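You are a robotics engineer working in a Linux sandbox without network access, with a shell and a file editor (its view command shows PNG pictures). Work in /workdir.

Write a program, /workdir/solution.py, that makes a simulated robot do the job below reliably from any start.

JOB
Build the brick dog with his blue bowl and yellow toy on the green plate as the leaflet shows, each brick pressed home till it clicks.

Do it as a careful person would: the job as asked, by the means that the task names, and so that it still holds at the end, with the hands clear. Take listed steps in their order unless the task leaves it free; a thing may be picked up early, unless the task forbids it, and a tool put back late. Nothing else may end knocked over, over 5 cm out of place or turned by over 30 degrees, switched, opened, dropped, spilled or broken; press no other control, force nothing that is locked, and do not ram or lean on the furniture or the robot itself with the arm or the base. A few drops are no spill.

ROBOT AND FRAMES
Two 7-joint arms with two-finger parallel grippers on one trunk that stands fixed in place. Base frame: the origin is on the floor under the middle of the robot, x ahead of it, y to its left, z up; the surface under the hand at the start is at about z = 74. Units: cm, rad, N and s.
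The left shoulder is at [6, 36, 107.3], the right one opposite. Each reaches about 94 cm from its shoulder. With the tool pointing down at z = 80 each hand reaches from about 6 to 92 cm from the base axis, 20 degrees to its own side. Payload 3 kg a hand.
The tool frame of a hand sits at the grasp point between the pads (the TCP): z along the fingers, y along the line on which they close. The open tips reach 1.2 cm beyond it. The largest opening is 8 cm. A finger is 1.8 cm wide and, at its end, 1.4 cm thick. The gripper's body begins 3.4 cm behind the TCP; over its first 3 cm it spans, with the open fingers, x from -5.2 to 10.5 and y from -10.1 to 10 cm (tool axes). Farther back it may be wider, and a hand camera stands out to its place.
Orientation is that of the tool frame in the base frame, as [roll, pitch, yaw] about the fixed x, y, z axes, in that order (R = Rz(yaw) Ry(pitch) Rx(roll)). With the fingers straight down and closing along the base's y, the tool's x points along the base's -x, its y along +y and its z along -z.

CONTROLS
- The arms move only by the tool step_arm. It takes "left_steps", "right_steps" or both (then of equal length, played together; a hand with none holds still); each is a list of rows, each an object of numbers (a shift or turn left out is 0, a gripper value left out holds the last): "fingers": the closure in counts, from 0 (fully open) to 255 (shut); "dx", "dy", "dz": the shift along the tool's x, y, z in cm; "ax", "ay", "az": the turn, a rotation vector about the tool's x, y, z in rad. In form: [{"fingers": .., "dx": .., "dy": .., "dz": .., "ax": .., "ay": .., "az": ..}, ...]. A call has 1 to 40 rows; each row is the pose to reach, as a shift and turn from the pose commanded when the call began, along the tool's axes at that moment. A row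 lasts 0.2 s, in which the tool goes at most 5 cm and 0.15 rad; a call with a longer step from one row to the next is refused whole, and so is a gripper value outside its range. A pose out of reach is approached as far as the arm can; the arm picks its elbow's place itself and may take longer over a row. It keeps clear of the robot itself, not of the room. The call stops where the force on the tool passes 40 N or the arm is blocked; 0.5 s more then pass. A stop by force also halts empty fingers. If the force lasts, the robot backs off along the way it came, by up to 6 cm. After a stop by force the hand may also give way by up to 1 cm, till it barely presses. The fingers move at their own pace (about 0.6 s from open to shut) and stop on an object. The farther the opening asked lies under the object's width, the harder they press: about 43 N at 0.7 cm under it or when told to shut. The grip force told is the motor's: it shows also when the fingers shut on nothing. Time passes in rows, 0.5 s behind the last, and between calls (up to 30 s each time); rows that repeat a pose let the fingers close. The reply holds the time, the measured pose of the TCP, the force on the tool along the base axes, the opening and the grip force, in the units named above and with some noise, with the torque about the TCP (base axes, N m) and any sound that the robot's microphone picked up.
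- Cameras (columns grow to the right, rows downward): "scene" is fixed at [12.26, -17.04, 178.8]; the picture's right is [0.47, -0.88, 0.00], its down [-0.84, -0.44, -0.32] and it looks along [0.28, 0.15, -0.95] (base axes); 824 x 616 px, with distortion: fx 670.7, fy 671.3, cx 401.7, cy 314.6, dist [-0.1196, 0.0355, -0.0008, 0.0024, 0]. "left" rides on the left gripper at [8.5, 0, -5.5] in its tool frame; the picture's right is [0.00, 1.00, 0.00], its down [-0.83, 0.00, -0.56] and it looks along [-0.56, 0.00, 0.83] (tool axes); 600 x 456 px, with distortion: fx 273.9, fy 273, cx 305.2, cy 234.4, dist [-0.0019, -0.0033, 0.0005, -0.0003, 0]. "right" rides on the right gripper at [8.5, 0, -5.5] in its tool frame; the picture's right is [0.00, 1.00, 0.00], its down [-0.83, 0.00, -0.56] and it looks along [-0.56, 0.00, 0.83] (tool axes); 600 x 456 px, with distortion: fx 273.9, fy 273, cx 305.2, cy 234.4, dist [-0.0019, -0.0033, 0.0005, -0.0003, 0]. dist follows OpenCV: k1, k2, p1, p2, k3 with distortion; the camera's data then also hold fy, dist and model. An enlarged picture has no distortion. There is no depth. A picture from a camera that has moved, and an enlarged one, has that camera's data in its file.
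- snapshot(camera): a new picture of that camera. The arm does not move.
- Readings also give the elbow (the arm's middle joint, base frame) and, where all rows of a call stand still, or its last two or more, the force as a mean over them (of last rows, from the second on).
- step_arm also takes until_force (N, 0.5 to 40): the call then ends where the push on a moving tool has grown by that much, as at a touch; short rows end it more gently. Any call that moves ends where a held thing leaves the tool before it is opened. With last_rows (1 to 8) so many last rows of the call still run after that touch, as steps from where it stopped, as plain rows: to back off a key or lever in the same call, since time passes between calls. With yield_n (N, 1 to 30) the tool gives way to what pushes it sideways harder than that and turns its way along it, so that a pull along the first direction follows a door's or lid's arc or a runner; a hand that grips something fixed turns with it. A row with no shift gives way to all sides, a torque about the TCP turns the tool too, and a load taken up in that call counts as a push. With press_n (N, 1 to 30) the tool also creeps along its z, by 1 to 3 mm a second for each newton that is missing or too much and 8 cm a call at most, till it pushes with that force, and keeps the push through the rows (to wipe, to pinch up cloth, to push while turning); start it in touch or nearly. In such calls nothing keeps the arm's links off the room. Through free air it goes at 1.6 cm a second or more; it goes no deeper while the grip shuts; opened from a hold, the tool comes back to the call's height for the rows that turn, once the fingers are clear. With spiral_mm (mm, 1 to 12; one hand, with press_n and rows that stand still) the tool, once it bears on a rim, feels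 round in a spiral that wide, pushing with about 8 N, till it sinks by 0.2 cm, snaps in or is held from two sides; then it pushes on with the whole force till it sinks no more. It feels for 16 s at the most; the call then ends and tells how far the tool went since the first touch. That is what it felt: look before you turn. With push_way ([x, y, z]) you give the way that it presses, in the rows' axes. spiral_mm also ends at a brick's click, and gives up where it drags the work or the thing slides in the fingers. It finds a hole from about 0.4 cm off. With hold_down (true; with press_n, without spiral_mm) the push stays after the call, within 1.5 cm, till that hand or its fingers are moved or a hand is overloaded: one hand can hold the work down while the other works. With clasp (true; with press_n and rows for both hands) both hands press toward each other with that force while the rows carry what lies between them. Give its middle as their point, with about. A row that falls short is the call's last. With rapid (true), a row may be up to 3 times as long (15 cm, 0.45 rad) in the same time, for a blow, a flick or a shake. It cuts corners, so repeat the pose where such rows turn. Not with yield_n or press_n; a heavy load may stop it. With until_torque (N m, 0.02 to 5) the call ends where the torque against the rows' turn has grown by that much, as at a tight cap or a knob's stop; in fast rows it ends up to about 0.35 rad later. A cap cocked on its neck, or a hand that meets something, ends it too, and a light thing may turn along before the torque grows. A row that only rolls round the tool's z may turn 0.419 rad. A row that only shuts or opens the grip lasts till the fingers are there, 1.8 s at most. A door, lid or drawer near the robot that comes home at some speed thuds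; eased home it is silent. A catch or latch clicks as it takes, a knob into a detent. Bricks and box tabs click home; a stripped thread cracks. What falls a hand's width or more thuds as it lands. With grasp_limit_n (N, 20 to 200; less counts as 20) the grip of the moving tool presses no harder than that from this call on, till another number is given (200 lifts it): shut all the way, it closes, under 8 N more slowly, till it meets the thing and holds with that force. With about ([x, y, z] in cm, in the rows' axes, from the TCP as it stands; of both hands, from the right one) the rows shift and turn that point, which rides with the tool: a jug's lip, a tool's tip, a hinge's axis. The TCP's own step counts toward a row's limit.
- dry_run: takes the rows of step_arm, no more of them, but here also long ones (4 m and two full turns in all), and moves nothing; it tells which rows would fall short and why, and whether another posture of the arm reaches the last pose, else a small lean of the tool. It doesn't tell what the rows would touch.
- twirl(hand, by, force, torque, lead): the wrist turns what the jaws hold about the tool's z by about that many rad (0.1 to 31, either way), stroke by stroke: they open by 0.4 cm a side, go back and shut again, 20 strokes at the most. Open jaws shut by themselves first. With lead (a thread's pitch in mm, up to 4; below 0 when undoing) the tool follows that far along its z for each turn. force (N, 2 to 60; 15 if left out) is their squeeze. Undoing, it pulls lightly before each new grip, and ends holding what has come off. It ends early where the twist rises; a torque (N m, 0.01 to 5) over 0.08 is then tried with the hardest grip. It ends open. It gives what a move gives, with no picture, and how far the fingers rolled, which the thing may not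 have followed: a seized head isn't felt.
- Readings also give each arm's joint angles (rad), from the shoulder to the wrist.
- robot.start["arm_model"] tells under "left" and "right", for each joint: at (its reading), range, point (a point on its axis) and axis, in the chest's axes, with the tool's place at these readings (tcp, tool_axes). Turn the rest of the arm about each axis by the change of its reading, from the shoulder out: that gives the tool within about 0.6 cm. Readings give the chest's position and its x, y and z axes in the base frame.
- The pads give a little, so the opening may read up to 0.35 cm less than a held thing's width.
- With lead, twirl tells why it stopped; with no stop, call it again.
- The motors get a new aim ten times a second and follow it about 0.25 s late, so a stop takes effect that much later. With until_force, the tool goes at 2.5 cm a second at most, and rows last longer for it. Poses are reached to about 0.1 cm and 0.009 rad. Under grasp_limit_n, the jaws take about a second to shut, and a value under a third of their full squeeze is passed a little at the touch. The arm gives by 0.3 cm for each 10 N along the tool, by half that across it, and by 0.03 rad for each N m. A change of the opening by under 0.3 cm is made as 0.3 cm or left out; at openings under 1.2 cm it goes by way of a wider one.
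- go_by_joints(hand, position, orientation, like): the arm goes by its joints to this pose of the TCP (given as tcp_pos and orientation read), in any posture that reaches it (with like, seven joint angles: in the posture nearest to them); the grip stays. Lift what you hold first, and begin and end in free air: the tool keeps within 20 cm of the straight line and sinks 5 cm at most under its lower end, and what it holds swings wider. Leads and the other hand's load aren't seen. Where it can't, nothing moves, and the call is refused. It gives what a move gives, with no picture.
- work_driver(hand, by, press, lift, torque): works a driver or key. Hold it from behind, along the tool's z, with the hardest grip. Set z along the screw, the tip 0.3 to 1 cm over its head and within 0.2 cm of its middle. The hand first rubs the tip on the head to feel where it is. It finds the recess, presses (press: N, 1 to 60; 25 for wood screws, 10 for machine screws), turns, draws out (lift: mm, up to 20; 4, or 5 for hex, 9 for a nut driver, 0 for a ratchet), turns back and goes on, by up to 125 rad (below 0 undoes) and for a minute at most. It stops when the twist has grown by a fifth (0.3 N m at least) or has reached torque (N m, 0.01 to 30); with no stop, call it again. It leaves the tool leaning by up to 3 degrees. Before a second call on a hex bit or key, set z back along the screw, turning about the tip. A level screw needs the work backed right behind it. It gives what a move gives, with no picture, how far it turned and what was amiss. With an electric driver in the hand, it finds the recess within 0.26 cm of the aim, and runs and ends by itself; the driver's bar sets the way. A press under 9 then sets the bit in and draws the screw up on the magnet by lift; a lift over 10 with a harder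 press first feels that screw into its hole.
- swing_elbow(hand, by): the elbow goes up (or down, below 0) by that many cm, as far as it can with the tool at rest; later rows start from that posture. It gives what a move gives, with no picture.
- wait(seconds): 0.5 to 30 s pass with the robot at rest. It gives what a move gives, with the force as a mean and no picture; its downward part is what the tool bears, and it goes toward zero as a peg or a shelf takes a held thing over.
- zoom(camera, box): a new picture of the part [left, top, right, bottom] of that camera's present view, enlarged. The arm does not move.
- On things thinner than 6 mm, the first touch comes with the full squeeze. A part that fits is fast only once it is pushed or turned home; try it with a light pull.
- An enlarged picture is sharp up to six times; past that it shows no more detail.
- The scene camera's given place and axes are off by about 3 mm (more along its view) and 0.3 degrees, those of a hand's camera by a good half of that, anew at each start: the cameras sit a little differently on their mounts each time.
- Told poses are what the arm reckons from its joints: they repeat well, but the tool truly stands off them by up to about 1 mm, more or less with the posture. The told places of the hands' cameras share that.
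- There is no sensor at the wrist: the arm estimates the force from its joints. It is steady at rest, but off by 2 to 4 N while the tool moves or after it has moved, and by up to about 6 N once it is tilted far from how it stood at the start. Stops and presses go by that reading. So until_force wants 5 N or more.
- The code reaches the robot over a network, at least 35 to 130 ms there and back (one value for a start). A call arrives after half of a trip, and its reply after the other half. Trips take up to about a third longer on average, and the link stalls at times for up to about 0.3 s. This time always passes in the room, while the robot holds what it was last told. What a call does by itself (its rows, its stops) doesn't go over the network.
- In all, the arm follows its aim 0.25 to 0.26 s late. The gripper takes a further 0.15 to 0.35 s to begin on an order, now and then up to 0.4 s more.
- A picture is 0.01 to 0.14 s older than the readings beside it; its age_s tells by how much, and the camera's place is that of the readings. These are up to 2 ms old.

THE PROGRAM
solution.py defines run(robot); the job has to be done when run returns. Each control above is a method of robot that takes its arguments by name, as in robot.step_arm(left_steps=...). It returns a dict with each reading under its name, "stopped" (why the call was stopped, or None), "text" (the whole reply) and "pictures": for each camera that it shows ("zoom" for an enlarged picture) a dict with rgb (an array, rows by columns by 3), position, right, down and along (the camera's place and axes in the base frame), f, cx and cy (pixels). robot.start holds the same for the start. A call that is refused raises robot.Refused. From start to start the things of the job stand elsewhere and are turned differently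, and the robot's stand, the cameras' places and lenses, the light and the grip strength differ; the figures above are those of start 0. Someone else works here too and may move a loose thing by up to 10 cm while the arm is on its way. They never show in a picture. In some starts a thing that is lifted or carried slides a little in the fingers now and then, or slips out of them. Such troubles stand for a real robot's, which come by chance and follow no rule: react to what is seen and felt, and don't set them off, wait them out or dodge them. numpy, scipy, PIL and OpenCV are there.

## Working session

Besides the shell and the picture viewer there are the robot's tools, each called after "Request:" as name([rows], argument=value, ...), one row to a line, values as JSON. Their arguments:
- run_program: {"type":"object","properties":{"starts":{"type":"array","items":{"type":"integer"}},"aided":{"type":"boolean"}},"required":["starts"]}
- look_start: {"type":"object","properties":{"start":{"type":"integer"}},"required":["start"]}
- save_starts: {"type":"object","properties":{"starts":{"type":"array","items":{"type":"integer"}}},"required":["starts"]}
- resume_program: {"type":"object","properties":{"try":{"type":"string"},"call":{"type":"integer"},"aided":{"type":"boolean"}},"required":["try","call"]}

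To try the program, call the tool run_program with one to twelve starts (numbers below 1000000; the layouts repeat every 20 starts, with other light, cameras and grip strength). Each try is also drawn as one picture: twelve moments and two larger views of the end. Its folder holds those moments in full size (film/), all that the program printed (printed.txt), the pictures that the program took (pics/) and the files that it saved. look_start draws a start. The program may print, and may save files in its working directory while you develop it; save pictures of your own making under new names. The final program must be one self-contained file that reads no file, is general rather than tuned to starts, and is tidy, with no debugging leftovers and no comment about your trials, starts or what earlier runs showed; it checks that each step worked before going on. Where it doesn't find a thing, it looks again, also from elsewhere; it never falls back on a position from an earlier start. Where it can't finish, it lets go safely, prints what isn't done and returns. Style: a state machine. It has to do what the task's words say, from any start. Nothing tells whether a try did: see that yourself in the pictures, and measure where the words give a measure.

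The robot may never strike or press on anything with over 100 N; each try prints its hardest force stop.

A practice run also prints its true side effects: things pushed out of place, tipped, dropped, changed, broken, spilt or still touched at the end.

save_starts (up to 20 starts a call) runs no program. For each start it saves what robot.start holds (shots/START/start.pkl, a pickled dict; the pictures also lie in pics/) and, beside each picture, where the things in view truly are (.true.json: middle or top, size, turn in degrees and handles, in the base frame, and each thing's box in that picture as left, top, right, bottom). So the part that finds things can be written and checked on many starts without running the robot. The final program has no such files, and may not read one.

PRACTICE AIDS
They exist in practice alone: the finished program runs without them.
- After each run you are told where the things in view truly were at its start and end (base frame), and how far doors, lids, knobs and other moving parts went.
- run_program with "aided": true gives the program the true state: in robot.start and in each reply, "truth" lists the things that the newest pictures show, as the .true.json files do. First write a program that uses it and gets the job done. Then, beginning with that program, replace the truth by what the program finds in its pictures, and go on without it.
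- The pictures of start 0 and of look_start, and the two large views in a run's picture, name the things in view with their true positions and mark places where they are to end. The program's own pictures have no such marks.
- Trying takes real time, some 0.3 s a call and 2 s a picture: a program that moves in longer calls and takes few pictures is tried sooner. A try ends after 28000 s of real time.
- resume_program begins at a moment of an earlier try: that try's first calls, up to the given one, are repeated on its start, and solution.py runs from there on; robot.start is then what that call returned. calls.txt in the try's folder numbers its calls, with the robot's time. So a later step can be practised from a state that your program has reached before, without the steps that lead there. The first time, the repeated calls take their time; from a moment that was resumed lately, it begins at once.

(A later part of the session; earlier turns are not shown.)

Request:
run_program(starts=[100,101,102,103,104,105,106,107,108,109,110,111])

```text
start 100: the program ran to its end; ended at 694 s after 542 calls; force stops 0; side effects: none; picture: runs/042_start100/film.png
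truly, at the start (base frame, cm): green base plate middle [41.6, -19.8, 74.5], turned 94.0 degrees; white two-by-two brick middle [30.9, -26.1, 75.2], turned 114.0 degrees; white two-by-two brick middle [56.5, 4.5, 75.2], turned -66.0 degrees; blue two-by-two brick middle [35.7, -35.5, 75.2], turned -54.0 degrees; yellow two-by-two brick middle [33.8, 7.5, 75.2], turned 35.0 degrees; brown two-by-eight building plate middle [30.3, -14.6, 74.5], turned -77.0 degrees; orange two-by-two building plate middle [46.5, 36.8, 74.5], turned -29.0 degrees; brown two-by-four brick middle [52.7, -41.0, 75.2], turned -22.0 degrees; white two-by-two brick middle [51.1, -16.7, 75.2], turned 38.0 degrees; brown two-by-two brick middle [51.8, 28.8, 75.2], turned -171.0 degrees; red two-by-two building plate middle [69.3, -21.3, 74.5], turned -107.0 degrees; brown one-by-two brick middle [36.9, 15.8, 75.2], turned 15.0 degrees; beige two-by-three brick middle [55.3, 12.1, 75.2], turned 47.0 degrees; white one-by-two building plate middle [63.8, -30.5, 74.5], turned 99.0 degrees; black one-by-two building plate middle [56.4, 21.2, 74.5], turned 36.0 degrees; brown two-by-two brick middle [44.1, 6.1, 75.2], turned 61.0 degrees
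truly, at the end (base frame, cm): green base plate middle [41.7, -19.8, 74.5], turned 94.0 degrees; white two-by-two brick middle [41.5, -16.6, 75.8], turned 94.0 degrees; white two-by-two brick middle [41.7, -19.8, 78.4], turned -86.0 degrees; blue two-by-two brick middle [37.9, -12.1, 75.8], turned 4.0 degrees; yellow two-by-two brick middle [44.3, -11.6, 75.8], turned -176.0 degrees; brown two-by-eight building plate middle [41.8, -21.4, 77.1], turned -86.0 degrees; orange two-by-two building plate middle [37.9, -12.1, 77.1], turned -176.0 degrees; brown two-by-four brick middle [42.1, -24.6, 78.4], turned 94.0 degrees; white two-by-two brick middle [42.2, -26.2, 75.8], turned 94.0 degrees; brown two-by-two brick middle [41.5, -16.6, 82.9], turned -175.0 degrees; black two-by-two building plate middle [42.0, -23.0, 79.7], turned -86.0 degrees; red two-by-two building plate middle [41.5, -16.6, 79.7], turned -86.0 degrees; brown one-by-two brick middle [42.3, -27.0, 80.3], turned -175.0 degrees; beige two-by-three brick middle [41.4, -15.8, 80.9], turned 95.0 degrees; white one-by-two building plate middle [42.3, -27.0, 81.6], turned 5.0 degrees; black one-by-two building plate middle [41.3, -14.2, 82.2], turned 5.0 degrees
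1 of 17: the white 2x2 brick is home.
2 of 17: the white 2x2 brick is home.
3 of 17: the yellow 2x2 brick is home.
4 of 17: the blue 2x2 brick is home.
5 of 17: the orange 2x2 plate is home.
6 of 17: the brown 2x8 plate is home.
7 of 17: the brown 2x4 brick is home.
8 of 17: the white 2x2 brick is home.
9 of 17: the brown 2x2 brick is home.
10 of 17: the black 2x2 plate is home.
11 of 17: the red 2x2 plate is home.
12 of 17: the brown 1x2 brick is home.
13 of 17: the beige 2x3 brick is home.
14 of 17: the white 1x2 plate is home.
15 of 17: the black 1x2 plate is home.
16 of 17: the brown 2x2 brick is home.
17 of 17: the black 1x2 brick is home.
The dog, his bowl and his toy are built.

start 101: the program ran to its end; ended at 643 s after 489 calls; force stops 0; side effects: none; picture: runs/042_start101/film.png
truly, at the start (base frame, cm): green base plate middle [41.7, -22.4, 74.5], turned -161.0 degrees; white two-by-two brick middle [57.0, -34.9, 75.2], turned -19.0 degrees; white two-by-two brick middle [57.0, -45.5, 75.2], turned -112.0 degrees; blue two-by-two brick middle [60.6, -19.3, 75.2], turned -25.0 degrees; yellow two-by-two brick middle [38.7, 7.7, 75.2], turned -64.0 degrees; brown two-by-eight building plate middle [68.2, -41.1, 74.5], turned -115.0 degrees; orange two-by-two building plate middle [56.4, -2.6, 74.5], turned -121.0 degrees; brown two-by-four brick middle [39.6, -52.9, 75.2], turned 131.0 degrees; white two-by-two brick middle [42.9, -39.7, 75.2], turned -97.0 degrees; brown two-by-two brick middle [45.4, -7.9, 75.2], turned -151.0 degrees; black two-by-two building plate middle [35.5, -9.4, 74.5], turned -112.0 degrees; red two-by-two building plate middle [44.7, -64.5, 74.5], turned 42.0 degrees; brown one-by-two brick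 middle [42.1, 14.1, 75.2], turned 147.0 degrees; beige two-by-three brick middle [64.7, 17.5, 75.2], turned -32.0 degrees; white one-by-two building plate middle [49.5, -47.9, 74.5], turned 5.0 degrees; black one-by-two building plate middle [58.6, 8.9, 74.5], turned -78.0 degrees
truly, at the end (base frame, cm): green base plate middle [41.6, -22.3, 74.5], turned -160.0 degrees; white two-by-two brick middle [38.6, -23.4, 75.8], turned 21.0 degrees; white two-by-two brick middle [41.6, -22.3, 78.4], turned -70.0 degrees; blue two-by-two brick middle [35.3, -28.1, 75.8], turned -159.0 degrees; yellow two-by-two brick middle [33.0, -22.1, 75.8], turned 21.0 degrees; brown two-by-eight building plate middle [43.1, -21.8, 77.1], turned -160.0 degrees; orange two-by-two building plate middle [35.3, -28.1, 77.1], turned -159.0 degrees; brown two-by-four brick middle [46.1, -20.6, 78.4], turned -160.0 degrees; white two-by-two brick middle [47.6, -20.1, 75.8], turned -70.0 degrees; brown two-by-two brick middle [38.6, -23.4, 78.4], turned 111.0 degrees; black two-by-two building plate middle [44.6, -21.2, 79.7], turned -160.0 degrees; red two-by-two building plate middle [38.6, -23.4, 79.6], turned 111.0 degrees; brown one-by-two brick middle [48.4, -19.8, 80.3], turned 110.0 degrees; beige two-by-three brick middle [37.9, -23.7, 80.9], turned -159.0 degrees; white one-by-two building plate middle [48.4, -19.8, 81.6], turned -70.0 degrees; black one-by-two building plate middle [36.4, -24.3, 82.2], turned 111.0 degrees
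1 of 17: the white 2x2 brick is home.
2 of 17: the white 2x2 brick is home.
3 of 17: the yellow 2x2 brick is home.
4 of 17: the blue 2x2 brick is home.
5 of 17: the orange 2x2 plate is home.
6 of 17: the brown 2x8 plate is home.
7 of 17: the brown 2x4 brick is home.
8 of 17: the white 2x2 brick is home.
9 of 17: the brown 2x2 brick is home.
10 of 17: the black 2x2 plate is home.
11 of 17: the red 2x2 plate is home.
12 of 17: the brown 1x2 brick is home.
13 of 17: the beige 2x3 brick is home.
14 of 17: the white 1x2 plate is home.
15 of 17: the black 1x2 plate is home.
16 of 17: the brown 2x2 brick is home.
17 of 17: the black 1x2 brick is home.
The dog, his bowl and his toy are built.

start 102: the program ran to its end; ended at 742 s after 616 calls; force stops 0; side effects: none; picture: runs/042_start102/film.png
truly, at the start (base frame, cm): green base plate middle [45.3, -21.6, 74.5], turned -140.0 degrees; white two-by-two brick middle [46.5, -45.4, 75.2], turned 20.0 degrees; white two-by-two brick middle [32.5, -47.6, 75.2], turned -110.0 degrees; blue two-by-two brick middle [32.5, -56.4, 75.2], turned 82.0 degrees; yellow two-by-two brick middle [60.9, -5.6, 75.2], turned -146.0 degrees; brown two-by-eight building plate middle [66.9, -43.8, 74.5], turned -19.0 degrees; orange two-by-two building plate middle [37.1, 3.0, 74.5], turned 38.0 degrees; brown two-by-four brick middle [60.4, -25.8, 75.2], turned 71.0 degrees; white two-by-two brick middle [31.3, -17.1, 75.2], turned 11.0 degrees; brown two-by-two brick middle [52.5, 0.0, 75.2], turned -138.0 degrees; black two-by-two building plate middle [46.0, 6.4, 74.5], turned -147.0 degrees; red two-by-two building plate middle [33.8, -41.9, 74.5], turned -16.0 degrees; brown one-by-two brick middle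 [34.8, 23.6, 75.2], turned 57.0 degrees; beige two-by-three brick middle [38.8, 15.6, 75.2], turned 46.0 degrees; white one-by-two building plate middle [54.6, -44.2, 74.5], turned -158.0 degrees; brown two-by-two brick middle [57.0, 8.1, 75.2], turned 147.0 degrees
truly, at the end (base frame, cm): green base plate middle [45.1, -21.9, 74.5], turned -138.0 degrees; white two-by-two brick middle [47.5, -19.7, 75.8], turned 42.0 degrees; white two-by-two brick middle [45.1, -21.9, 78.4], turned -138.0 degrees; blue two-by-two brick middle [48.9, -14.1, 75.8], turned 132.0 degrees; yellow two-by-two brick middle [53.2, -18.9, 75.8], turned -138.0 degrees; brown two-by-eight building plate middle [44.0, -23.0, 77.1], turned 42.0 degrees; orange two-by-two building plate middle [48.9, -14.1, 77.1], turned 42.0 degrees; brown two-by-four brick middle [41.6, -25.1, 78.4], turned -138.0 degrees; white two-by-two brick middle [40.4, -26.2, 75.8], turned -48.0 degrees; brown two-by-two brick middle [47.5, -19.7, 78.4], turned -138.0 degrees; black two-by-two building plate middle [42.8, -24.1, 79.7], turned -138.0 degrees; red two-by-two building plate middle [47.5, -19.7, 79.7], turned 42.0 degrees; brown one-by-two brick middle [39.8, -26.8, 80.3], turned -48.0 degrees; beige two-by-three brick middle [48.1, -19.2, 80.9], turned 42.0 degrees; white one-by-two building plate middle [39.8, -26.8, 81.6], turned -47.0 degrees; black one-by-two building plate middle [49.3, -18.1, 82.2], turned 132.0 degrees
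1 of 17: the white 2x2 brick is home.
2 of 17: the white 2x2 brick is home.
3 of 17: the yellow 2x2 brick is home.
4 of 17: the blue 2x2 brick is home.
5 of 17: the orange 2x2 plate is home.
6 of 17: the brown 2x8 plate is home.
7 of 17: the brown 2x4 brick is home.
8 of 17: the white 2x2 brick is home.
9 of 17: the brown 2x2 brick is home.
10 of 17: the black 2x2 plate is home.
11 of 17: the red 2x2 plate is home.
12 of 17: the brown 1x2 brick is home.
13 of 17: the beige 2x3 brick is home.
14 of 17: the white 1x2 plate is home.
15 of 17: the black 1x2 plate is home.
16 of 17: the brown 2x2 brick is home.
17 of 17: the black 1x2 brick is home.
The dog, his bowl and his toy are built.

start 103: the program ran to its end; ended at 617 s after 523 calls; force stops 0; side effects: none; picture: runs/042_start103/film.png
truly, at the start (base frame, cm): green base plate middle [46.5, -10.5, 74.5], turned -107.0 degrees; white two-by-two brick middle [61.4, -22.4, 75.2], turned 169.0 degrees; white two-by-two brick middle [42.2, -58.2, 75.2], turned 158.0 degrees; blue two-by-two brick middle [43.1, -38.9, 75.2], turned 113.0 degrees; yellow two-by-two brick middle [62.0, 17.5, 75.2], turned -173.0 degrees; brown two-by-eight building plate middle [43.4, -27.8, 74.5], turned -159.0 degrees; orange two-by-two building plate middle [43.6, 14.7, 74.5], turned 65.0 degrees; brown two-by-four brick middle [45.5, -49.0, 75.2], turned -170.0 degrees; white two-by-two brick middle [35.0, -4.4, 75.2], turned 159.0 degrees; brown two-by-two brick middle [33.1, 14.9, 75.2], turned 130.0 degrees; black two-by-two building plate middle [33.4, 7.0, 74.5], turned 34.0 degrees; red two-by-two building plate middle [72.1, -29.7, 74.5], turned 15.0 degrees; brown one-by-two brick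 middle [57.4, 3.0, 75.2], turned 35.0 degrees; beige two-by-three brick middle [52.0, 13.2, 75.2], turned -10.0 degrees; white one-by-two building plate middle [63.1, -31.4, 74.5], turned 151.0 degrees; black one-by-two building plate middle [39.4, 19.7, 74.5], turned -23.0 degrees
truly, at the end (base frame, cm): green base plate middle [46.6, -11.0, 74.5], turned -105.0 degrees; white two-by-two brick middle [47.4, -7.9, 75.8], turned 165.0 degrees; white two-by-two brick middle [46.6, -11.0, 78.4], turned -105.0 degrees; blue two-by-two brick middle [45.6, -2.4, 75.8], turned 165.0 degrees; yellow two-by-two brick middle [51.8, -4.1, 75.8], turned 165.0 degrees; brown two-by-eight building plate middle [46.2, -12.5, 77.1], turned -105.0 degrees; orange two-by-two building plate middle [45.6, -2.4, 77.1], turned 75.0 degrees; brown two-by-four brick middle [45.3, -15.6, 78.4], turned -105.0 degrees; white two-by-two brick middle [44.9, -17.1, 75.8], turned 165.0 degrees; brown two-by-two brick middle [47.4, -7.9, 78.4], turned 75.0 degrees; black two-by-two building plate middle [45.8, -14.1, 79.7], turned -15.0 degrees; red two-by-two building plate middle [47.4, -7.9, 79.7], turned 75.0 degrees; brown one-by-two brick middle [44.7, -17.9, 80.3], turned -15.0 degrees; beige two-by-three brick middle [47.7, -7.1, 80.9], turned -105.0 degrees; white one-by-two building plate middle [44.7, -17.9, 81.6], turned 165.0 degrees; black one-by-two building plate middle [48.1, -5.6, 82.2], turned -15.0 degrees
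1 of 17: the white 2x2 brick is home.
2 of 17: the white 2x2 brick is home.
3 of 17: the yellow 2x2 brick is home.
4 of 17: the blue 2x2 brick is home.
5 of 17: the orange 2x2 plate is home.
6 of 17: the brown 2x8 plate is home.
7 of 17: the brown 2x4 brick is home.
8 of 17: the white 2x2 brick is home.
9 of 17: the brown 2x2 brick is home.
10 of 17: the black 2x2 plate is home.
11 of 17: the red 2x2 plate is home.
12 of 17: the brown 1x2 brick is home.
13 of 17: the beige 2x3 brick is home.
14 of 17: the white 1x2 plate is home.
15 of 17: the black 1x2 plate is home.
16 of 17: the brown 2x2 brick is home.
17 of 17: the black 1x2 brick is home.
The dog, his bowl and his toy are built.

start 104: the program ran to its end; ended at 628 s after 492 calls; force stops 0; side effects: none; picture: runs/042_start104/film.png
truly, at the start (base frame, cm): green base plate middle [55.9, 2.9, 74.5], turned 87.0 degrees; white two-by-two brick middle [64.6, -23.7, 75.2], turned 33.0 degrees; white two-by-two brick middle [45.4, -4.3, 75.2], turned 23.0 degrees; blue two-by-two brick middle [56.6, -17.8, 75.2], turned -37.0 degrees; yellow two-by-two brick middle [70.1, 2.1, 75.2], turned 134.0 degrees; brown two-by-eight building plate middle [48.5, -31.1, 74.5], turned 95.0 degrees; orange two-by-two building plate middle [37.3, 16.6, 74.5], turned 118.0 degrees; brown two-by-four brick middle [38.8, -26.6, 75.2], turned -16.0 degrees; white two-by-two brick middle [57.4, -45.9, 75.2], turned 1.0 degrees; brown two-by-two brick middle [60.7, 35.3, 75.2], turned -151.0 degrees; black two-by-two building plate middle [45.5, 10.8, 74.5], turned 67.0 degrees; red two-by-two building plate middle [55.3, -39.8, 74.5], turned -69.0 degrees; brown one-by-two brick middle [43.5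, 34.6, 75.2], turned -25.0 degrees; beige two-by-three brick middle [52.0, 28.4, 75.2], turned 70.0 degrees; white one-by-two building plate middle [49.0, -13.2, 74.5], turned -10.0 degrees; black one-by-two building plate middle [46.0, 41.2, 74.5], turned 76.0 degrees
truly, at the end (base frame, cm): green base plate middle [55.9, 2.9, 74.5], turned 89.0 degrees; white two-by-two brick middle [55.8, -0.3, 75.8], turned 89.0 degrees; blue two-by-two brick middle [58.9, -5.2, 75.8], turned -91.0 degrees; yellow two-by-two brick middle [52.5, -5.0, 75.8], turned 89.0 degrees; brown two-by-eight building plate middle [55.9, 4.5, 77.1], turned 89.0 degrees; orange two-by-two building plate middle [58.9, -5.2, 77.1], turned 89.0 degrees; brown two-by-four brick middle [56.0, 7.7, 78.4], turned 89.0 degrees; white two-by-two brick middle [55.9, 2.9, 78.4], turned -1.0 degrees; brown two-by-two brick middle [55.8, -0.3, 78.4], turned 179.0 degrees; black two-by-two building plate middle [56.0, 6.1, 79.7], turned -1.0 degrees; red two-by-two building plate middle [55.8, -0.3, 79.7], turned -1.0 degrees; brown one-by-two brick middle [56.0, 10.1, 80.3], turned -1.0 degrees; beige two-by-three brick middle [55.8, -1.1, 80.9], turned 89.0 degrees; white one-by-two building plate middle [56.0, 10.1, 81.6], turned -1.0 degrees; black one-by-two building plate middle [55.7, -2.7, 82.2], turned -1.0 degrees; brown two-by-two brick middle [55.8, -0.3, 82.9], turned 178.0 degrees
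1 of 17: the white 2x2 brick is home.
2 of 17: the white 2x2 brick is home.
3 of 17: the yellow 2x2 brick is home.
4 of 17: the blue 2x2 brick is home.
5 of 17: the orange 2x2 plate is home.
6 of 17: the brown 2x8 plate is home.
7 of 17: the brown 2x4 brick is home.
8 of 17: the white 2x2 brick is home.
9 of 17: the brown 2x2 brick is home.
10 of 17: the black 2x2 plate is home.
11 of 17: the red 2x2 plate is home.
12 of 17: the brown 1x2 brick is home.
13 of 17: the beige 2x3 brick is home.
14 of 17: the white 1x2 plate is home.
15 of 17: the black 1x2 plate is home.
16 of 17: the brown 2x2 brick is home.
17 of 17: the black 1x2 brick is home.
The dog, his bowl and his toy are built.

start 105: the program ran to its end; ended at 625 s after 499 calls; force stops 0; side effects: none; picture: runs/042_start105/film.png
truly, at the start (base frame, cm): green base plate middle [49.5, -8.8, 74.5], turned -108.0 degrees; white two-by-two brick middle [55.6, -23.6, 75.2], turned 151.0 degrees; white two-by-two brick middle [67.9, -8.8, 75.2], turned -125.0 degrees; blue two-by-two brick middle [40.7, -24.5, 75.2], turned -126.0 degrees; yellow two-by-two brick middle [70.2, 21.5, 75.2], turned 41.0 degrees; brown two-by-eight building plate middle [58.3, -48.1, 74.5], turned -16.0 degrees; orange two-by-two building plate middle [35.8, 7.7, 74.5], turned -45.0 degrees; brown two-by-four brick middle [66.3, -26.7, 75.2], turned 163.0 degrees; white two-by-two brick middle [74.7, -36.1, 75.2], turned 114.0 degrees; brown two-by-two brick middle [46.7, 23.8, 75.2], turned 0.0 degrees; black two-by-two building plate middle [52.1, 6.2, 74.5], turned -151.0 degrees; red two-by-two building plate middle [52.9, -32.1, 74.5], turned -126.0 degrees; brown one-by-two brick middle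 [54.6, 22.5, 75.2], turned 95.0 degrees; beige two-by-three brick middle [53.5, 15.9, 75.2], turned 132.0 degrees; white one-by-two building plate middle [60.9, -7.8, 74.5], turned 112.0 degrees; black one-by-two building plate middle [62.9, 13.7, 74.5], turned 176.0 degrees
truly, at the end (base frame, cm): green base plate middle [49.6, -8.7, 74.5], turned -106.0 degrees; white two-by-two brick middle [51.4, -2.6, 75.8], turned 164.0 degrees; white two-by-two brick middle [48.7, -11.8, 75.8], turned -106.0 degrees; blue two-by-two brick middle [50.4, -17.3, 75.8], turned 164.0 degrees; yellow two-by-two brick middle [44.3, -15.5, 75.8], turned -16.0 degrees; brown two-by-eight building plate middle [50.0, -7.2, 77.1], turned 74.0 degrees; orange two-by-two building plate middle [50.4, -17.3, 77.1], turned -106.0 degrees; brown two-by-four brick middle [50.9, -4.1, 78.4], turned -106.0 degrees; white two-by-two brick middle [49.6, -8.7, 78.4], turned 164.0 degrees; brown two-by-two brick middle [48.7, -11.8, 78.4], turned -16.0 degrees; black two-by-two building plate middle [50.5, -5.6, 79.7], turned 164.0 degrees; red two-by-two building plate middle [48.7, -11.8, 79.7], turned -106.0 degrees; brown one-by-two brick middle [51.6, -1.8, 80.3], turned -17.0 degrees; beige two-by-three brick middle [48.4, -12.5, 80.9], turned 74.0 degrees; white one-by-two building plate middle [51.6, -1.8, 81.6], turned -17.0 degrees; black one-by-two building plate middle [48.0, -14.1, 82.2], turned 164.0 degrees
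1 of 17: the white 2x2 brick is home.
2 of 17: the white 2x2 brick is home.
3 of 17: the yellow 2x2 brick is home.
4 of 17: the blue 2x2 brick is home.
5 of 17: the orange 2x2 plate is home.
6 of 17: the brown 2x8 plate is home.
7 of 17: the brown 2x4 brick is home.
8 of 17: the white 2x2 brick is home.
9 of 17: the brown 2x2 brick is home.
10 of 17: the black 2x2 plate is home.
11 of 17: the red 2x2 plate is home.
12 of 17: the brown 1x2 brick is home.
13 of 17: the beige 2x3 brick is home.
14 of 17: the white 1x2 plate is home.
15 of 17: the black 1x2 plate is home.
16 of 17: the brown 2x2 brick is home.
17 of 17: the black 1x2 brick is home.
The dog, his bowl and his toy are built.

start 106: the program ran to its end; ended at 651 s after 503 calls; force stops 0; side effects: none; picture: runs/042_start106/film.png
truly, at the start (base frame, cm): green base plate middle [47.2, -16.0, 74.5], turned 162.0 degrees; white two-by-two brick middle [38.3, -44.8, 75.2], turned -4.0 degrees; white two-by-two brick middle [33.0, -19.6, 75.2], turned -100.0 degrees; blue two-by-two brick middle [46.5, -27.9, 75.2], turned 108.0 degrees; yellow two-by-two brick middle [63.6, -2.6, 75.2], turned 132.0 degrees; brown two-by-eight building plate middle [52.3, -34.9, 74.5], turned -162.0 degrees; orange two-by-two building plate middle [40.6, 30.6, 74.5], turned -64.0 degrees; brown two-by-four brick middle [33.5, -37.8, 75.2], turned -42.0 degrees; white two-by-two brick middle [39.9, -2.6, 75.2], turned 112.0 degrees; brown two-by-two brick middle [49.3, -3.4, 75.2], turned -161.0 degrees; black two-by-two building plate middle [39.9, 7.9, 74.5], turned -112.0 degrees; red two-by-two building plate middle [53.6, -49.5, 74.5], turned 21.0 degrees; brown one-by-two brick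 middle [44.3, 17.1, 75.2], turned -157.0 degrees; beige two-by-three brick middle [50.1, 3.4, 75.2], turned -18.0 degrees; white one-by-two building plate middle [55.0, -4.6, 74.5], turned 8.0 degrees; black one-by-two building plate middle [48.2, 10.4, 74.5], turned 96.0 degrees
truly, at the end (base frame, cm): green base plate middle [47.1, -15.8, 74.5], turned 165.0 degrees; white two-by-two brick middle [47.1, -15.8, 78.4], turned 75.0 degrees; white two-by-two brick middle [40.9, -14.2, 75.8], turned -15.0 degrees; blue two-by-two brick middle [55.6, -14.8, 75.8], turned 165.0 degrees; yellow two-by-two brick middle [54.0, -21.0, 75.8], turned 75.0 degrees; brown two-by-eight building plate middle [45.5, -15.4, 77.1], turned 165.0 degrees; orange two-by-two building plate middle [55.6, -14.8, 77.1], turned -15.0 degrees; brown two-by-four brick middle [42.4, -14.6, 78.4], turned 165.0 degrees; white two-by-two brick middle [50.2, -16.7, 75.8], turned 75.0 degrees; brown two-by-two brick middle [50.2, -16.7, 78.4], turned 165.0 degrees; black two-by-two building plate middle [44.0, -15.0, 79.7], turned -105.0 degrees; red two-by-two building plate middle [50.2, -16.7, 79.7], turned 75.0 degrees; brown one-by-two brick middle [40.1, -13.9, 80.3], turned -105.0 degrees; beige two-by-three brick middle [50.9, -16.9, 80.9], turned -15.0 degrees; white one-by-two building plate middle [40.1, -13.9, 81.6], turned -105.0 degrees; black one-by-two building plate middle [52.5, -17.3, 82.2], turned -105.0 degrees
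1 of 17: the white 2x2 brick is home.
2 of 17: the white 2x2 brick is home.
3 of 17: the yellow 2x2 brick is home.
4 of 17: the blue 2x2 brick is home.
5 of 17: the orange 2x2 plate is home.
6 of 17: the brown 2x8 plate is home.
7 of 17: the brown 2x4 brick is home.
8 of 17: the white 2x2 brick is home.
9 of 17: the brown 2x2 brick is home.
10 of 17: the black 2x2 plate is home.
11 of 17: the red 2x2 plate is home.
The brown 1x2 brick has slipped out of the fingers.
12 of 17: the brown 1x2 brick is home.
13 of 17: the beige 2x3 brick is home.
14 of 17: the white 1x2 plate is home.
15 of 17: the black 1x2 plate is home.
16 of 17: the brown 2x2 brick is home.
17 of 17: the black 1x2 brick is home.
The dog, his bowl and his toy are built.

start 107: the program ran to its end; ended at 659 s after 503 calls; force stops 0; side effects: none; picture: runs/042_start107/film.png
truly, at the start (base frame, cm): green base plate middle [57.2, -7.6, 74.5], turned 6.0 degrees; white two-by-two brick middle [59.5, -28.7, 75.2], turned -163.0 degrees; white two-by-two brick middle [53.9, -40.4, 75.2], turned 153.0 degrees; blue two-by-two brick middle [76.0, -29.0, 75.2], turned -78.0 degrees; yellow two-by-two brick middle [67.2, -22.7, 75.2], turned -5.0 degrees; brown two-by-eight building plate middle [61.3, -54.5, 74.5], turned 161.0 degrees; orange two-by-two building plate middle [68.6, -17.2, 74.5], turned -128.0 degrees; brown two-by-four brick middle [49.1, -34.3, 75.2], turned -165.0 degrees; white two-by-two brick middle [47.0, -18.7, 75.2], turned -14.0 degrees; brown two-by-two brick middle [53.5, 19.9, 75.2], turned 15.0 degrees; black two-by-two building plate middle [70.2, 24.7, 74.5], turned 11.0 degrees; red two-by-two building plate middle [44.2, -46.8,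 74.5], turned -76.0 degrees; brown one-by-two brick middle [55.8, 30.9, 75.2], turned -165.0 degrees; beige two-by-three brick middle [66.6, 2.9, 75.2], turned 56.0 degrees; white one-by-two building plate middle [60.0, -17.1, 74.5], turned -175.0 degrees; black one-by-two building plate middle [43.9, 6.9, 74.5], turned 89.0 degrees
truly, at the end (base frame, cm): green base plate middle [57.3, -7.6, 74.5], turned 5.0 degrees; white two-by-two brick middle [54.1, -7.9, 75.8], turned -175.0 degrees; white two-by-two brick middle [57.3, -7.7, 78.4], turned -175.0 degrees; blue two-by-two brick middle [49.6, -11.5, 75.8], turned 95.0 degrees; yellow two-by-two brick middle [49.1, -5.1, 75.8], turned 5.0 degrees; brown two-by-eight building plate middle [58.9, -7.5, 77.1], turned -175.0 degrees; orange two-by-two building plate middle [49.6, -11.5, 77.1], turned -85.0 degrees; brown two-by-four brick middle [62.1, -7.3, 78.4], turned -175.0 degrees; white two-by-two brick middle [63.7, -7.1, 75.8], turned -85.0 degrees; brown two-by-two brick middle [54.1, -7.9, 82.9], turned -85.0 degrees; black two-by-two building plate middle [60.5, -7.4, 79.7], turned -85.0 degrees; red two-by-two building plate middle [54.1, -7.9, 79.7], turned -85.0 degrees; brown one-by-two brick middle [64.5, -7.1, 80.3], turned -85.0 degrees; beige two-by-three brick middle [53.3, -8.0, 80.9], turned 5.0 degrees; white one-by-two building plate middle [64.5, -7.1, 81.6], turned 95.0 degrees; black one-by-two building plate middle [51.7, -8.1, 82.2], turned 95.0 degrees
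1 of 17: the white 2x2 brick is home.
2 of 17: the white 2x2 brick is home.
3 of 17: the yellow 2x2 brick is home.
4 of 17: the blue 2x2 brick is home.
5 of 17: the orange 2x2 plate is home.
6 of 17: the brown 2x8 plate is home.
7 of 17: the brown 2x4 brick is home.
8 of 17: the white 2x2 brick is home.
9 of 17: the brown 2x2 brick is home.
10 of 17: the black 2x2 plate is home.
11 of 17: the red 2x2 plate is home.
12 of 17: the brown 1x2 brick is home.
13 of 17: the beige 2x3 brick is home.
14 of 17: the white 1x2 plate is home.
15 of 17: the black 1x2 plate is home.
16 of 17: the brown 2x2 brick is home.
17 of 17: the black 1x2 brick is home.
The dog, his bowl and his toy are built.

start 108: the program ran to its end; ended at 629 s after 502 calls; force stops 0; side effects: none; picture: runs/042_start108/film.png
truly, at the start (base frame, cm): green base plate middle [42.0, -13.4, 74.5], turned -92.0 degrees; white two-by-two brick middle [44.8, -37.4, 75.2], turned -160.0 degrees; white two-by-two brick middle [59.6, -38.6, 75.2], turned 132.0 degrees; blue two-by-two brick middle [32.3, -55.9, 75.2], turned 26.0 degrees; yellow two-by-two brick middle [52.3, -5.8, 75.2], turned -98.0 degrees; brown two-by-eight building plate middle [56.2, -22.1, 74.5], turned 114.0 degrees; orange two-by-two building plate middle [51.6, 11.2, 74.5], turned 62.0 degrees; brown two-by-four brick middle [30.6, -20.2, 75.2], turned 48.0 degrees; white two-by-two brick middle [33.8, -32.7, 75.2], turned 15.0 degrees; brown two-by-two brick middle [34.5, 1.9, 75.2], turned -164.0 degrees; black two-by-two building plate middle [34.5, 30.0, 74.5], turned -118.0 degrees; red two-by-two building plate middle [52.2, -49.6, 74.5], turned -32.0 degrees; brown one-by-two brick middle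 [54.5, 3.7, 75.2], turned 171.0 degrees; beige two-by-three brick middle [38.5, 14.2, 75.2], turned 82.0 degrees; white one-by-two building plate middle [46.2, -47.5, 74.5], turned 176.0 degrees; black one-by-two building plate middle [30.9, 14.3, 74.5], turned -38.0 degrees
truly, at the end (base frame, cm): green base plate middle [42.0, -13.8, 74.5], turned -93.0 degrees; white two-by-two brick middle [42.4, -7.4, 75.8], turned -93.0 degrees; white two-by-two brick middle [41.9, -17.0, 75.8], turned 177.0 degrees; blue two-by-two brick middle [44.8, -21.9, 75.8], turned -3.0 degrees; yellow two-by-two brick middle [38.4, -21.6, 75.8], turned -3.0 degrees; brown two-by-eight building plate middle [42.1, -12.2, 77.1], turned -93.0 degrees; orange two-by-two building plate middle [44.8, -21.9, 77.1], turned -3.0 degrees; brown two-by-four brick middle [42.3, -9.0, 78.4], turned 87.0 degrees; white two-by-two brick middle [42.0, -13.8, 78.4], turned 87.0 degrees; brown two-by-two brick middle [41.9, -17.0, 78.4], turned 177.0 degrees; black two-by-two building plate middle [42.2, -10.6, 79.7], turned 177.0 degrees; red two-by-two building plate middle [41.9, -17.0, 79.7], turned 87.0 degrees; brown one-by-two brick middle [42.4, -6.6, 80.3], turned 177.0 degrees; beige two-by-three brick middle [41.8, -17.8, 80.9], turned 87.0 degrees; white one-by-two building plate middle [42.4, -6.6, 81.6], turned 177.0 degrees; black one-by-two building plate middle [41.7, -19.4, 82.2], turned -3.0 degrees
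1 of 17: the white 2x2 brick is home.
2 of 17: the white 2x2 brick is home.
3 of 17: the yellow 2x2 brick is home.
4 of 17: the blue 2x2 brick is home.
5 of 17: the orange 2x2 plate is home.
6 of 17: the brown 2x8 plate is home.
7 of 17: the brown 2x4 brick is home.
8 of 17: the white 2x2 brick is home.
9 of 17: the brown 2x2 brick is home.
10 of 17: the black 2x2 plate is home.
11 of 17: the red 2x2 plate is home.
12 of 17: the brown 1x2 brick is home.
13 of 17: the beige 2x3 brick is home.
14 of 17: the white 1x2 plate is home.
15 of 17: the black 1x2 plate is home.
16 of 17: the brown 2x2 brick is home.
17 of 17: the black 1x2 brick is home.
The dog, his bowl and his toy are built.

start 109: the program ran to its end; ended at 653 s after 520 calls; force stops 0; side effects: none; picture: runs/042_start109/film.png
truly, at the start (base frame, cm): green base plate middle [55.4, -3.0, 74.5], turned -98.0 degrees; white two-by-two brick middle [65.4, -20.2, 75.2], turned 106.0 degrees; white two-by-two brick middle [61.3, -29.9, 75.2], turned 133.0 degrees; blue two-by-two brick middle [37.0, -28.5, 75.2], turned -82.0 degrees; yellow two-by-two brick middle [42.2, -0.4, 75.2], turned -59.0 degrees; brown two-by-eight building plate middle [59.2, -41.4, 74.5], turned -177.0 degrees; orange two-by-two building plate middle [48.6, 13.8, 74.5], turned -9.0 degrees; brown two-by-four brick middle [57.4, -21.4, 75.2], turned -152.0 degrees; white two-by-two brick middle [43.2, -28.4, 75.2], turned -17.0 degrees; brown two-by-two brick middle [68.5, -7.3, 75.2], turned 27.0 degrees; black two-by-two building plate middle [45.9, 33.5, 74.5], turned -135.0 degrees; red two-by-two building plate middle [48.9, -46.9, 74.5], turned -63.0 degrees; brown one-by-two brick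 middle [65.8, 8.9, 75.2], turned -141.0 degrees; beige two-by-three brick middle [55.7, 14.6, 75.2], turned 97.0 degrees; white one-by-two building plate middle [48.7, -36.4, 74.5], turned 113.0 degrees; black one-by-two building plate middle [54.7, 25.3, 74.5], turned -103.0 degrees
truly, at the end (base frame, cm): green base plate middle [55.4, -3.3, 74.5], turned -98.0 degrees; white two-by-two brick middle [55.4, -3.3, 78.4], turned 172.0 degrees; white two-by-two brick middle [54.4, -9.7, 75.8], turned -98.0 degrees; blue two-by-two brick middle [53.4, 5.1, 75.8], turned -98.0 degrees; yellow two-by-two brick middle [59.7, 4.1, 75.8], turned -98.0 degrees; brown two-by-eight building plate middle [55.1, -4.9, 77.1], turned -98.0 degrees; orange two-by-two building plate middle [53.4, 5.1, 77.1], turned -8.0 degrees; brown two-by-four brick middle [54.7, -8.1, 78.4], turned -98.0 degrees; white two-by-two brick middle [55.8, -0.2, 75.8], turned 81.0 degrees; brown two-by-two brick middle [55.8, -0.1, 82.9], turned 82.0 degrees; black two-by-two building plate middle [54.9, -6.5, 79.7], turned 171.0 degrees; brown one-by-two brick middle [54.3, -10.4, 80.3], turned 172.0 degrees; beige two-by-three brick middle [56.0, 0.7, 80.9], turned 82.0 degrees; white one-by-two building plate middle [54.3, -10.4, 81.6], turned 172.0 degrees; black one-by-two building plate middle [56.2, 2.2, 82.2], turned 171.0 degrees; black one-by-two brick middle [55.7, -0.9, 84.8], turned -8.0 degrees
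1 of 17: the white 2x2 brick is home.
2 of 17: the white 2x2 brick is home.
3 of 17: the yellow 2x2 brick is home.
4 of 17: the blue 2x2 brick is home.
5 of 17: the orange 2x2 plate is home.
6 of 17: the brown 2x8 plate is home.
7 of 17: the brown 2x4 brick is home.
8 of 17: the white 2x2 brick is home.
9 of 17: the brown 2x2 brick is home.
10 of 17: the black 2x2 plate is home.
11 of 17: the red 2x2 plate is home.
12 of 17: the brown 1x2 brick is home.
13 of 17: the beige 2x3 brick is home.
14 of 17: the white 1x2 plate is home.
15 of 17: the black 1x2 plate is home.
16 of 17: the brown 2x2 brick is home.
17 of 17: the black 1x2 brick is home.
The dog, his bowl and his toy are built.

start 110: the program ran to its end; ended at 721 s after 582 calls; force stops 0; side effects: none; picture: runs/042_start110/film.png
truly, at the start (base frame, cm): green base plate middle [62.7, -16.9, 74.5], turned 87.0 degrees; white two-by-two brick middle [43.6, -23.8, 75.2], turned -50.0 degrees; white two-by-two brick middle [54.7, 5.9, 75.2], turned 123.0 degrees; blue two-by-two brick middle [36.8, -6.8, 75.2], turned 53.0 degrees; yellow two-by-two brick middle [35.3, -0.6, 75.2], turned 53.0 degrees; brown two-by-eight building plate middle [50.6, -28.7, 74.5], turned 92.0 degrees; orange two-by-two building plate middle [40.8, 48.1, 74.5], turned 48.0 degrees; brown two-by-four brick middle [46.8, 5.8, 75.2], turned -149.0 degrees; white two-by-two brick middle [46.6, -12.1, 75.2], turned 92.0 degrees; brown two-by-two brick middle [54.4, 33.4, 75.2], turned -146.0 degrees; black two-by-two building plate middle [44.9, 14.7, 74.5], turned 46.0 degrees; red two-by-two building plate middle [29.8, -9.9, 74.5], turned -16.0 degrees; brown one-by-two brick middle [61.3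, 11.1, 75.2], turned 149.0 degrees; beige two-by-three brick middle [37.6, 18.0, 75.2], turned -2.0 degrees; white one-by-two building plate middle [41.3, -18.0, 74.5], turned 96.0 degrees; black one-by-two building plate middle [60.2, 22.7, 74.5], turned -72.0 degrees
truly, at the end (base frame, cm): green base plate middle [62.4, -17.4, 74.5], turned 88.0 degrees; white two-by-two brick middle [62.4, -17.4, 78.4], turned -92.0 degrees; white two-by-two brick middle [62.6, -14.2, 75.8], turned 88.0 degrees; blue two-by-two brick middle [59.5, -9.3, 75.8], turned 88.0 degrees; yellow two-by-two brick middle [65.9, -9.5, 75.8], turned -92.0 degrees; brown two-by-eight building plate middle [62.4, -19.0, 77.1], turned 88.0 degrees; orange two-by-two building plate middle [59.5, -9.3, 77.1], turned -92.0 degrees; brown two-by-four brick middle [62.3, -22.2, 78.4], turned -92.0 degrees; white two-by-two brick middle [62.2, -23.8, 75.8], turned 88.0 degrees; brown two-by-two brick middle [62.6, -14.2, 78.4], turned -2.0 degrees; black two-by-two building plate middle [62.3, -20.6, 79.7], turned -2.0 degrees; red two-by-two building plate middle [62.6, -14.2, 79.7], turned -2.0 degrees; brown one-by-two brick middle [62.2, -24.6, 80.3], turned 178.0 degrees; beige two-by-three brick middle [62.6, -13.4, 80.9], turned -92.0 degrees; white one-by-two building plate middle [62.2, -24.6, 81.6], turned -2.0 degrees; black one-by-two building plate middle [62.7, -11.8, 82.2], turned -2.0 degrees
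1 of 17: the white 2x2 brick is home.
2 of 17: the white 2x2 brick is home.
3 of 17: the yellow 2x2 brick is home.
4 of 17: the blue 2x2 brick is home.
5 of 17: the orange 2x2 plate is home.
6 of 17: the brown 2x8 plate is home.
7 of 17: the brown 2x4 brick is home.
8 of 17: the white 2x2 brick is home.
The brown 2x2 brick has slipped out of the fingers.
9 of 17: the brown 2x2 brick is home.
10 of 17: the black 2x2 plate is home.
11 of 17: the red 2x2 plate is home.
12 of 17: the brown 1x2 brick is home.
13 of 17: the beige 2x3 brick is home.
14 of 17: the white 1x2 plate is home.
15 of 17: the black 1x2 plate is home.
16 of 17: the brown 2x2 brick is home.
17 of 17: the black 1x2 brick is home.
The dog, his bowl and his toy are built.

start 111: the program ran to its end; ended at 738 s after 548 calls; force stops 0; side effects: none; picture: runs/042_start111/film.png
truly, at the start (base frame, cm): green base plate middle [41.9, -31.3, 74.5], turned -175.0 degrees; white two-by-two brick middle [51.0, -1.4, 75.2], turned -18.0 degrees; white two-by-two brick middle [27.8, -33.1, 75.2], turned -45.0 degrees; blue two-by-two brick middle [57.7, -33.1, 75.2], turned -35.0 degrees; yellow two-by-two brick middle [28.9, -0.4, 75.2], turned -51.0 degrees; brown two-by-eight building plate middle [41.8, -47.7, 74.5], turned 169.0 degrees; orange two-by-two building plate middle [35.7, 30.3, 74.5], turned -38.0 degrees; brown two-by-four brick middle [47.7, -18.0, 75.2], turned 162.0 degrees; white two-by-two brick middle [40.6, -3.3, 75.2], turned -120.0 degrees; brown two-by-two brick middle [58.4, -0.7, 75.2], turned -92.0 degrees; black two-by-two building plate middle [31.6, 6.1, 74.5], turned -171.0 degrees; red two-by-two building plate middle [54.8, -46.7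, 74.5], turned -169.0 degrees; brown one-by-two brick middle [36.5, 16.7, 75.2], turned 96.0 degrees; beige two-by-three brick middle [46.3, 14.9, 75.2], turned -52.0 degrees; white one-by-two building plate middle [37.1, -19.5, 74.5], turned 169.0 degrees; black one-by-two building plate middle [41.0, 2.7, 74.5], turned 141.0 degrees
truly, at the end (base frame, cm): green base plate middle [41.8, -31.3, 74.5], turned -174.0 degrees; white two-by-two brick middle [45.0, -31.0, 75.8], turned -84.0 degrees; white two-by-two brick middle [41.8, -31.3, 78.4], turned -174.0 degrees; blue two-by-two brick middle [49.4, -27.3, 75.8], turned 6.0 degrees; yellow two-by-two brick middle [50.1, -33.7, 75.8], turned -84.0 degrees; brown two-by-eight building plate middle [40.2, -31.4, 77.1], turned -174.0 degrees; orange two-by-two building plate middle [49.4, -27.3, 77.1], turned -84.0 degrees; brown two-by-four brick middle [37.0, -31.8, 78.4], turned -174.0 degrees; white two-by-two brick middle [35.4, -31.9, 75.8], turned -174.0 degrees; brown two-by-two brick middle [45.0, -31.0, 78.4], turned -84.0 degrees; black two-by-two building plate middle [38.6, -31.6, 79.7], turned 96.0 degrees; red two-by-two building plate middle [45.0, -31.0, 79.7], turned -174.0 degrees; brown one-by-two brick middle [34.6, -32.0, 80.3], turned 96.0 degrees; beige two-by-three brick middle [45.8, -30.9, 80.9], turned -174.0 degrees; white one-by-two building plate middle [34.6, -32.0, 81.6], turned 96.0 degrees; black one-by-two building plate middle [47.3, -30.7, 82.2], turned 96.0 degrees
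1 of 17: the white 2x2 brick is home.
2 of 17: the white 2x2 brick is home.
3 of 17: the yellow 2x2 brick is home.
4 of 17: the blue 2x2 brick is home.
5 of 17: the orange 2x2 plate is home.
6 of 17: the brown 2x8 plate is home.
7 of 17: the brown 2x4 brick is home.
8 of 17: the white 2x2 brick is home.
9 of 17: the brown 2x2 brick is home.
10 of 17: the black 2x2 plate is home.
11 of 17: the red 2x2 plate is home.
12 of 17: the brown 1x2 brick is home.
13 of 17: the beige 2x3 brick is home.
14 of 17: the white 1x2 plate is home.
15 of 17: the black 1x2 plate is home.
16 of 17: the brown 2x2 brick is home.
17 of 17: the black 1x2 brick is home.
The dog, his bowl and his toy are built.
```

```bash
cd /workdir; ls runs/042_start100/film; ls runs/042_start100/pics | tail -6; cat runs/042_start1*/printed.txt | grep -v "is home\|are built" | sort | uniq -c; cmp solution.py runs/042_start111/solution.py && echo same
python - <<'E'
import glob,cv2,numpy as np
tiles=[]
for s in range(100,112):
    f=sorted(glob.glob(f'/workdir/runs/042_start{s}/pics/*.png'),key=lambda p:int(p.split('/')[-1].split('_')[0]))[-1]
    im=cv2.imread(f); im=cv2.resize(im[60:420,100:500],(400,360))
    cv2.putText(im,str(s),(5,25),0,0.8,(0,0,255),2); tiles.append(im)
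cv2.imwrite('/workdir/work/m0.png',np.vstack([np.hstack(tiles[i:i+4]) for i in (0,4,8)]))
E
```

```text
00_0s.png
01_25s.png
02_68s.png
03_93s.png
04_122s.png
05_172s.png
06_214s.png
07_302s.png
08_376s.png
09_469s.png
10_646s.png
11_694s.png
579_left.json
579_left.png
589_left.json
589_left.png
590_zoom.json
590_zoom.png
      1 The brown 1x2 brick has slipped out of the fingers.
      1 The brown 2x2 brick has slipped out of the fingers.
same
```

View /workdir/runs/042_start110/film.png

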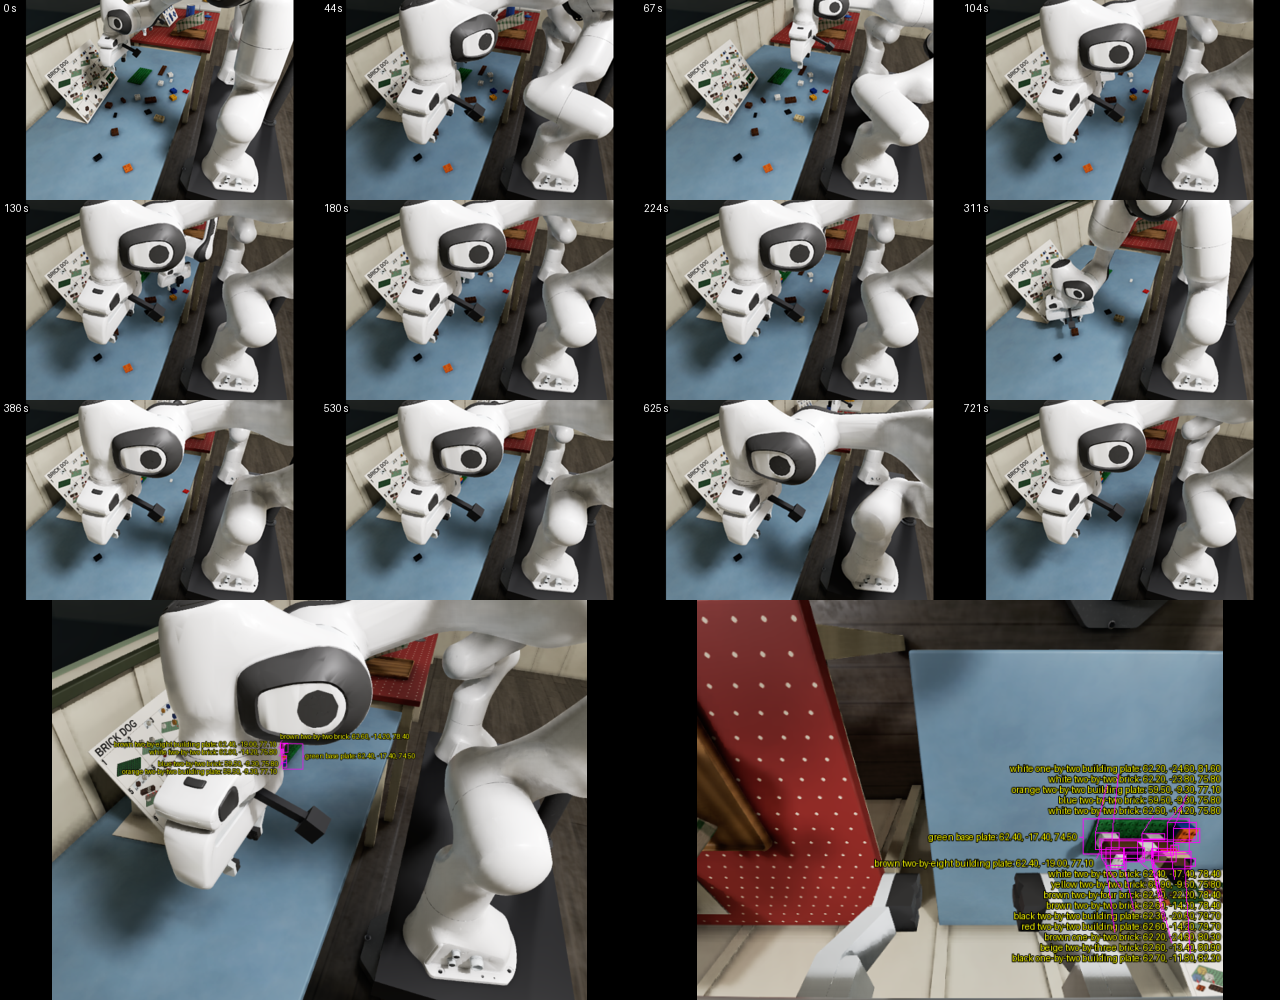

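```bash
cd /workdir && cat > work/endpics.py <<'E'
import glob,cv2,sys,numpy as np
tiles=[]
for d in sorted(glob.glob('/workdir/runs/%s_start*'%sys.argv[1]),key=lambda p:int(p.split('start')[-1])):
    fs=sorted((p for p in glob.glob(d+'/pics/*.png') if 'zoom' not in p),key=lambda p:int(p.split('/')[-1].split('_')[0]))
    im=cv2.imread(fs[-1]); im=cv2.resize(im[130:400,185:425],None,fx=1.5,fy=1.5,interpolation=cv2.INTER_CUBIC)
    im=(255*(im/255.)**0.7).astype(np.uint8)
    cv2.putText(im,d.split('start')[-1],(5,25),0,0.8,(0,0,255),2); tiles.append(im)
while len(tiles)%4: tiles.append(tiles[0]*0)
cv2.imwrite('/workdir/work/m0.png',np.vstack([np.hstack(tiles[i:i+4]) for i in range(0,len(tiles),4)]))
E
python work/endpics.py 042
```

```text
(no output)
```

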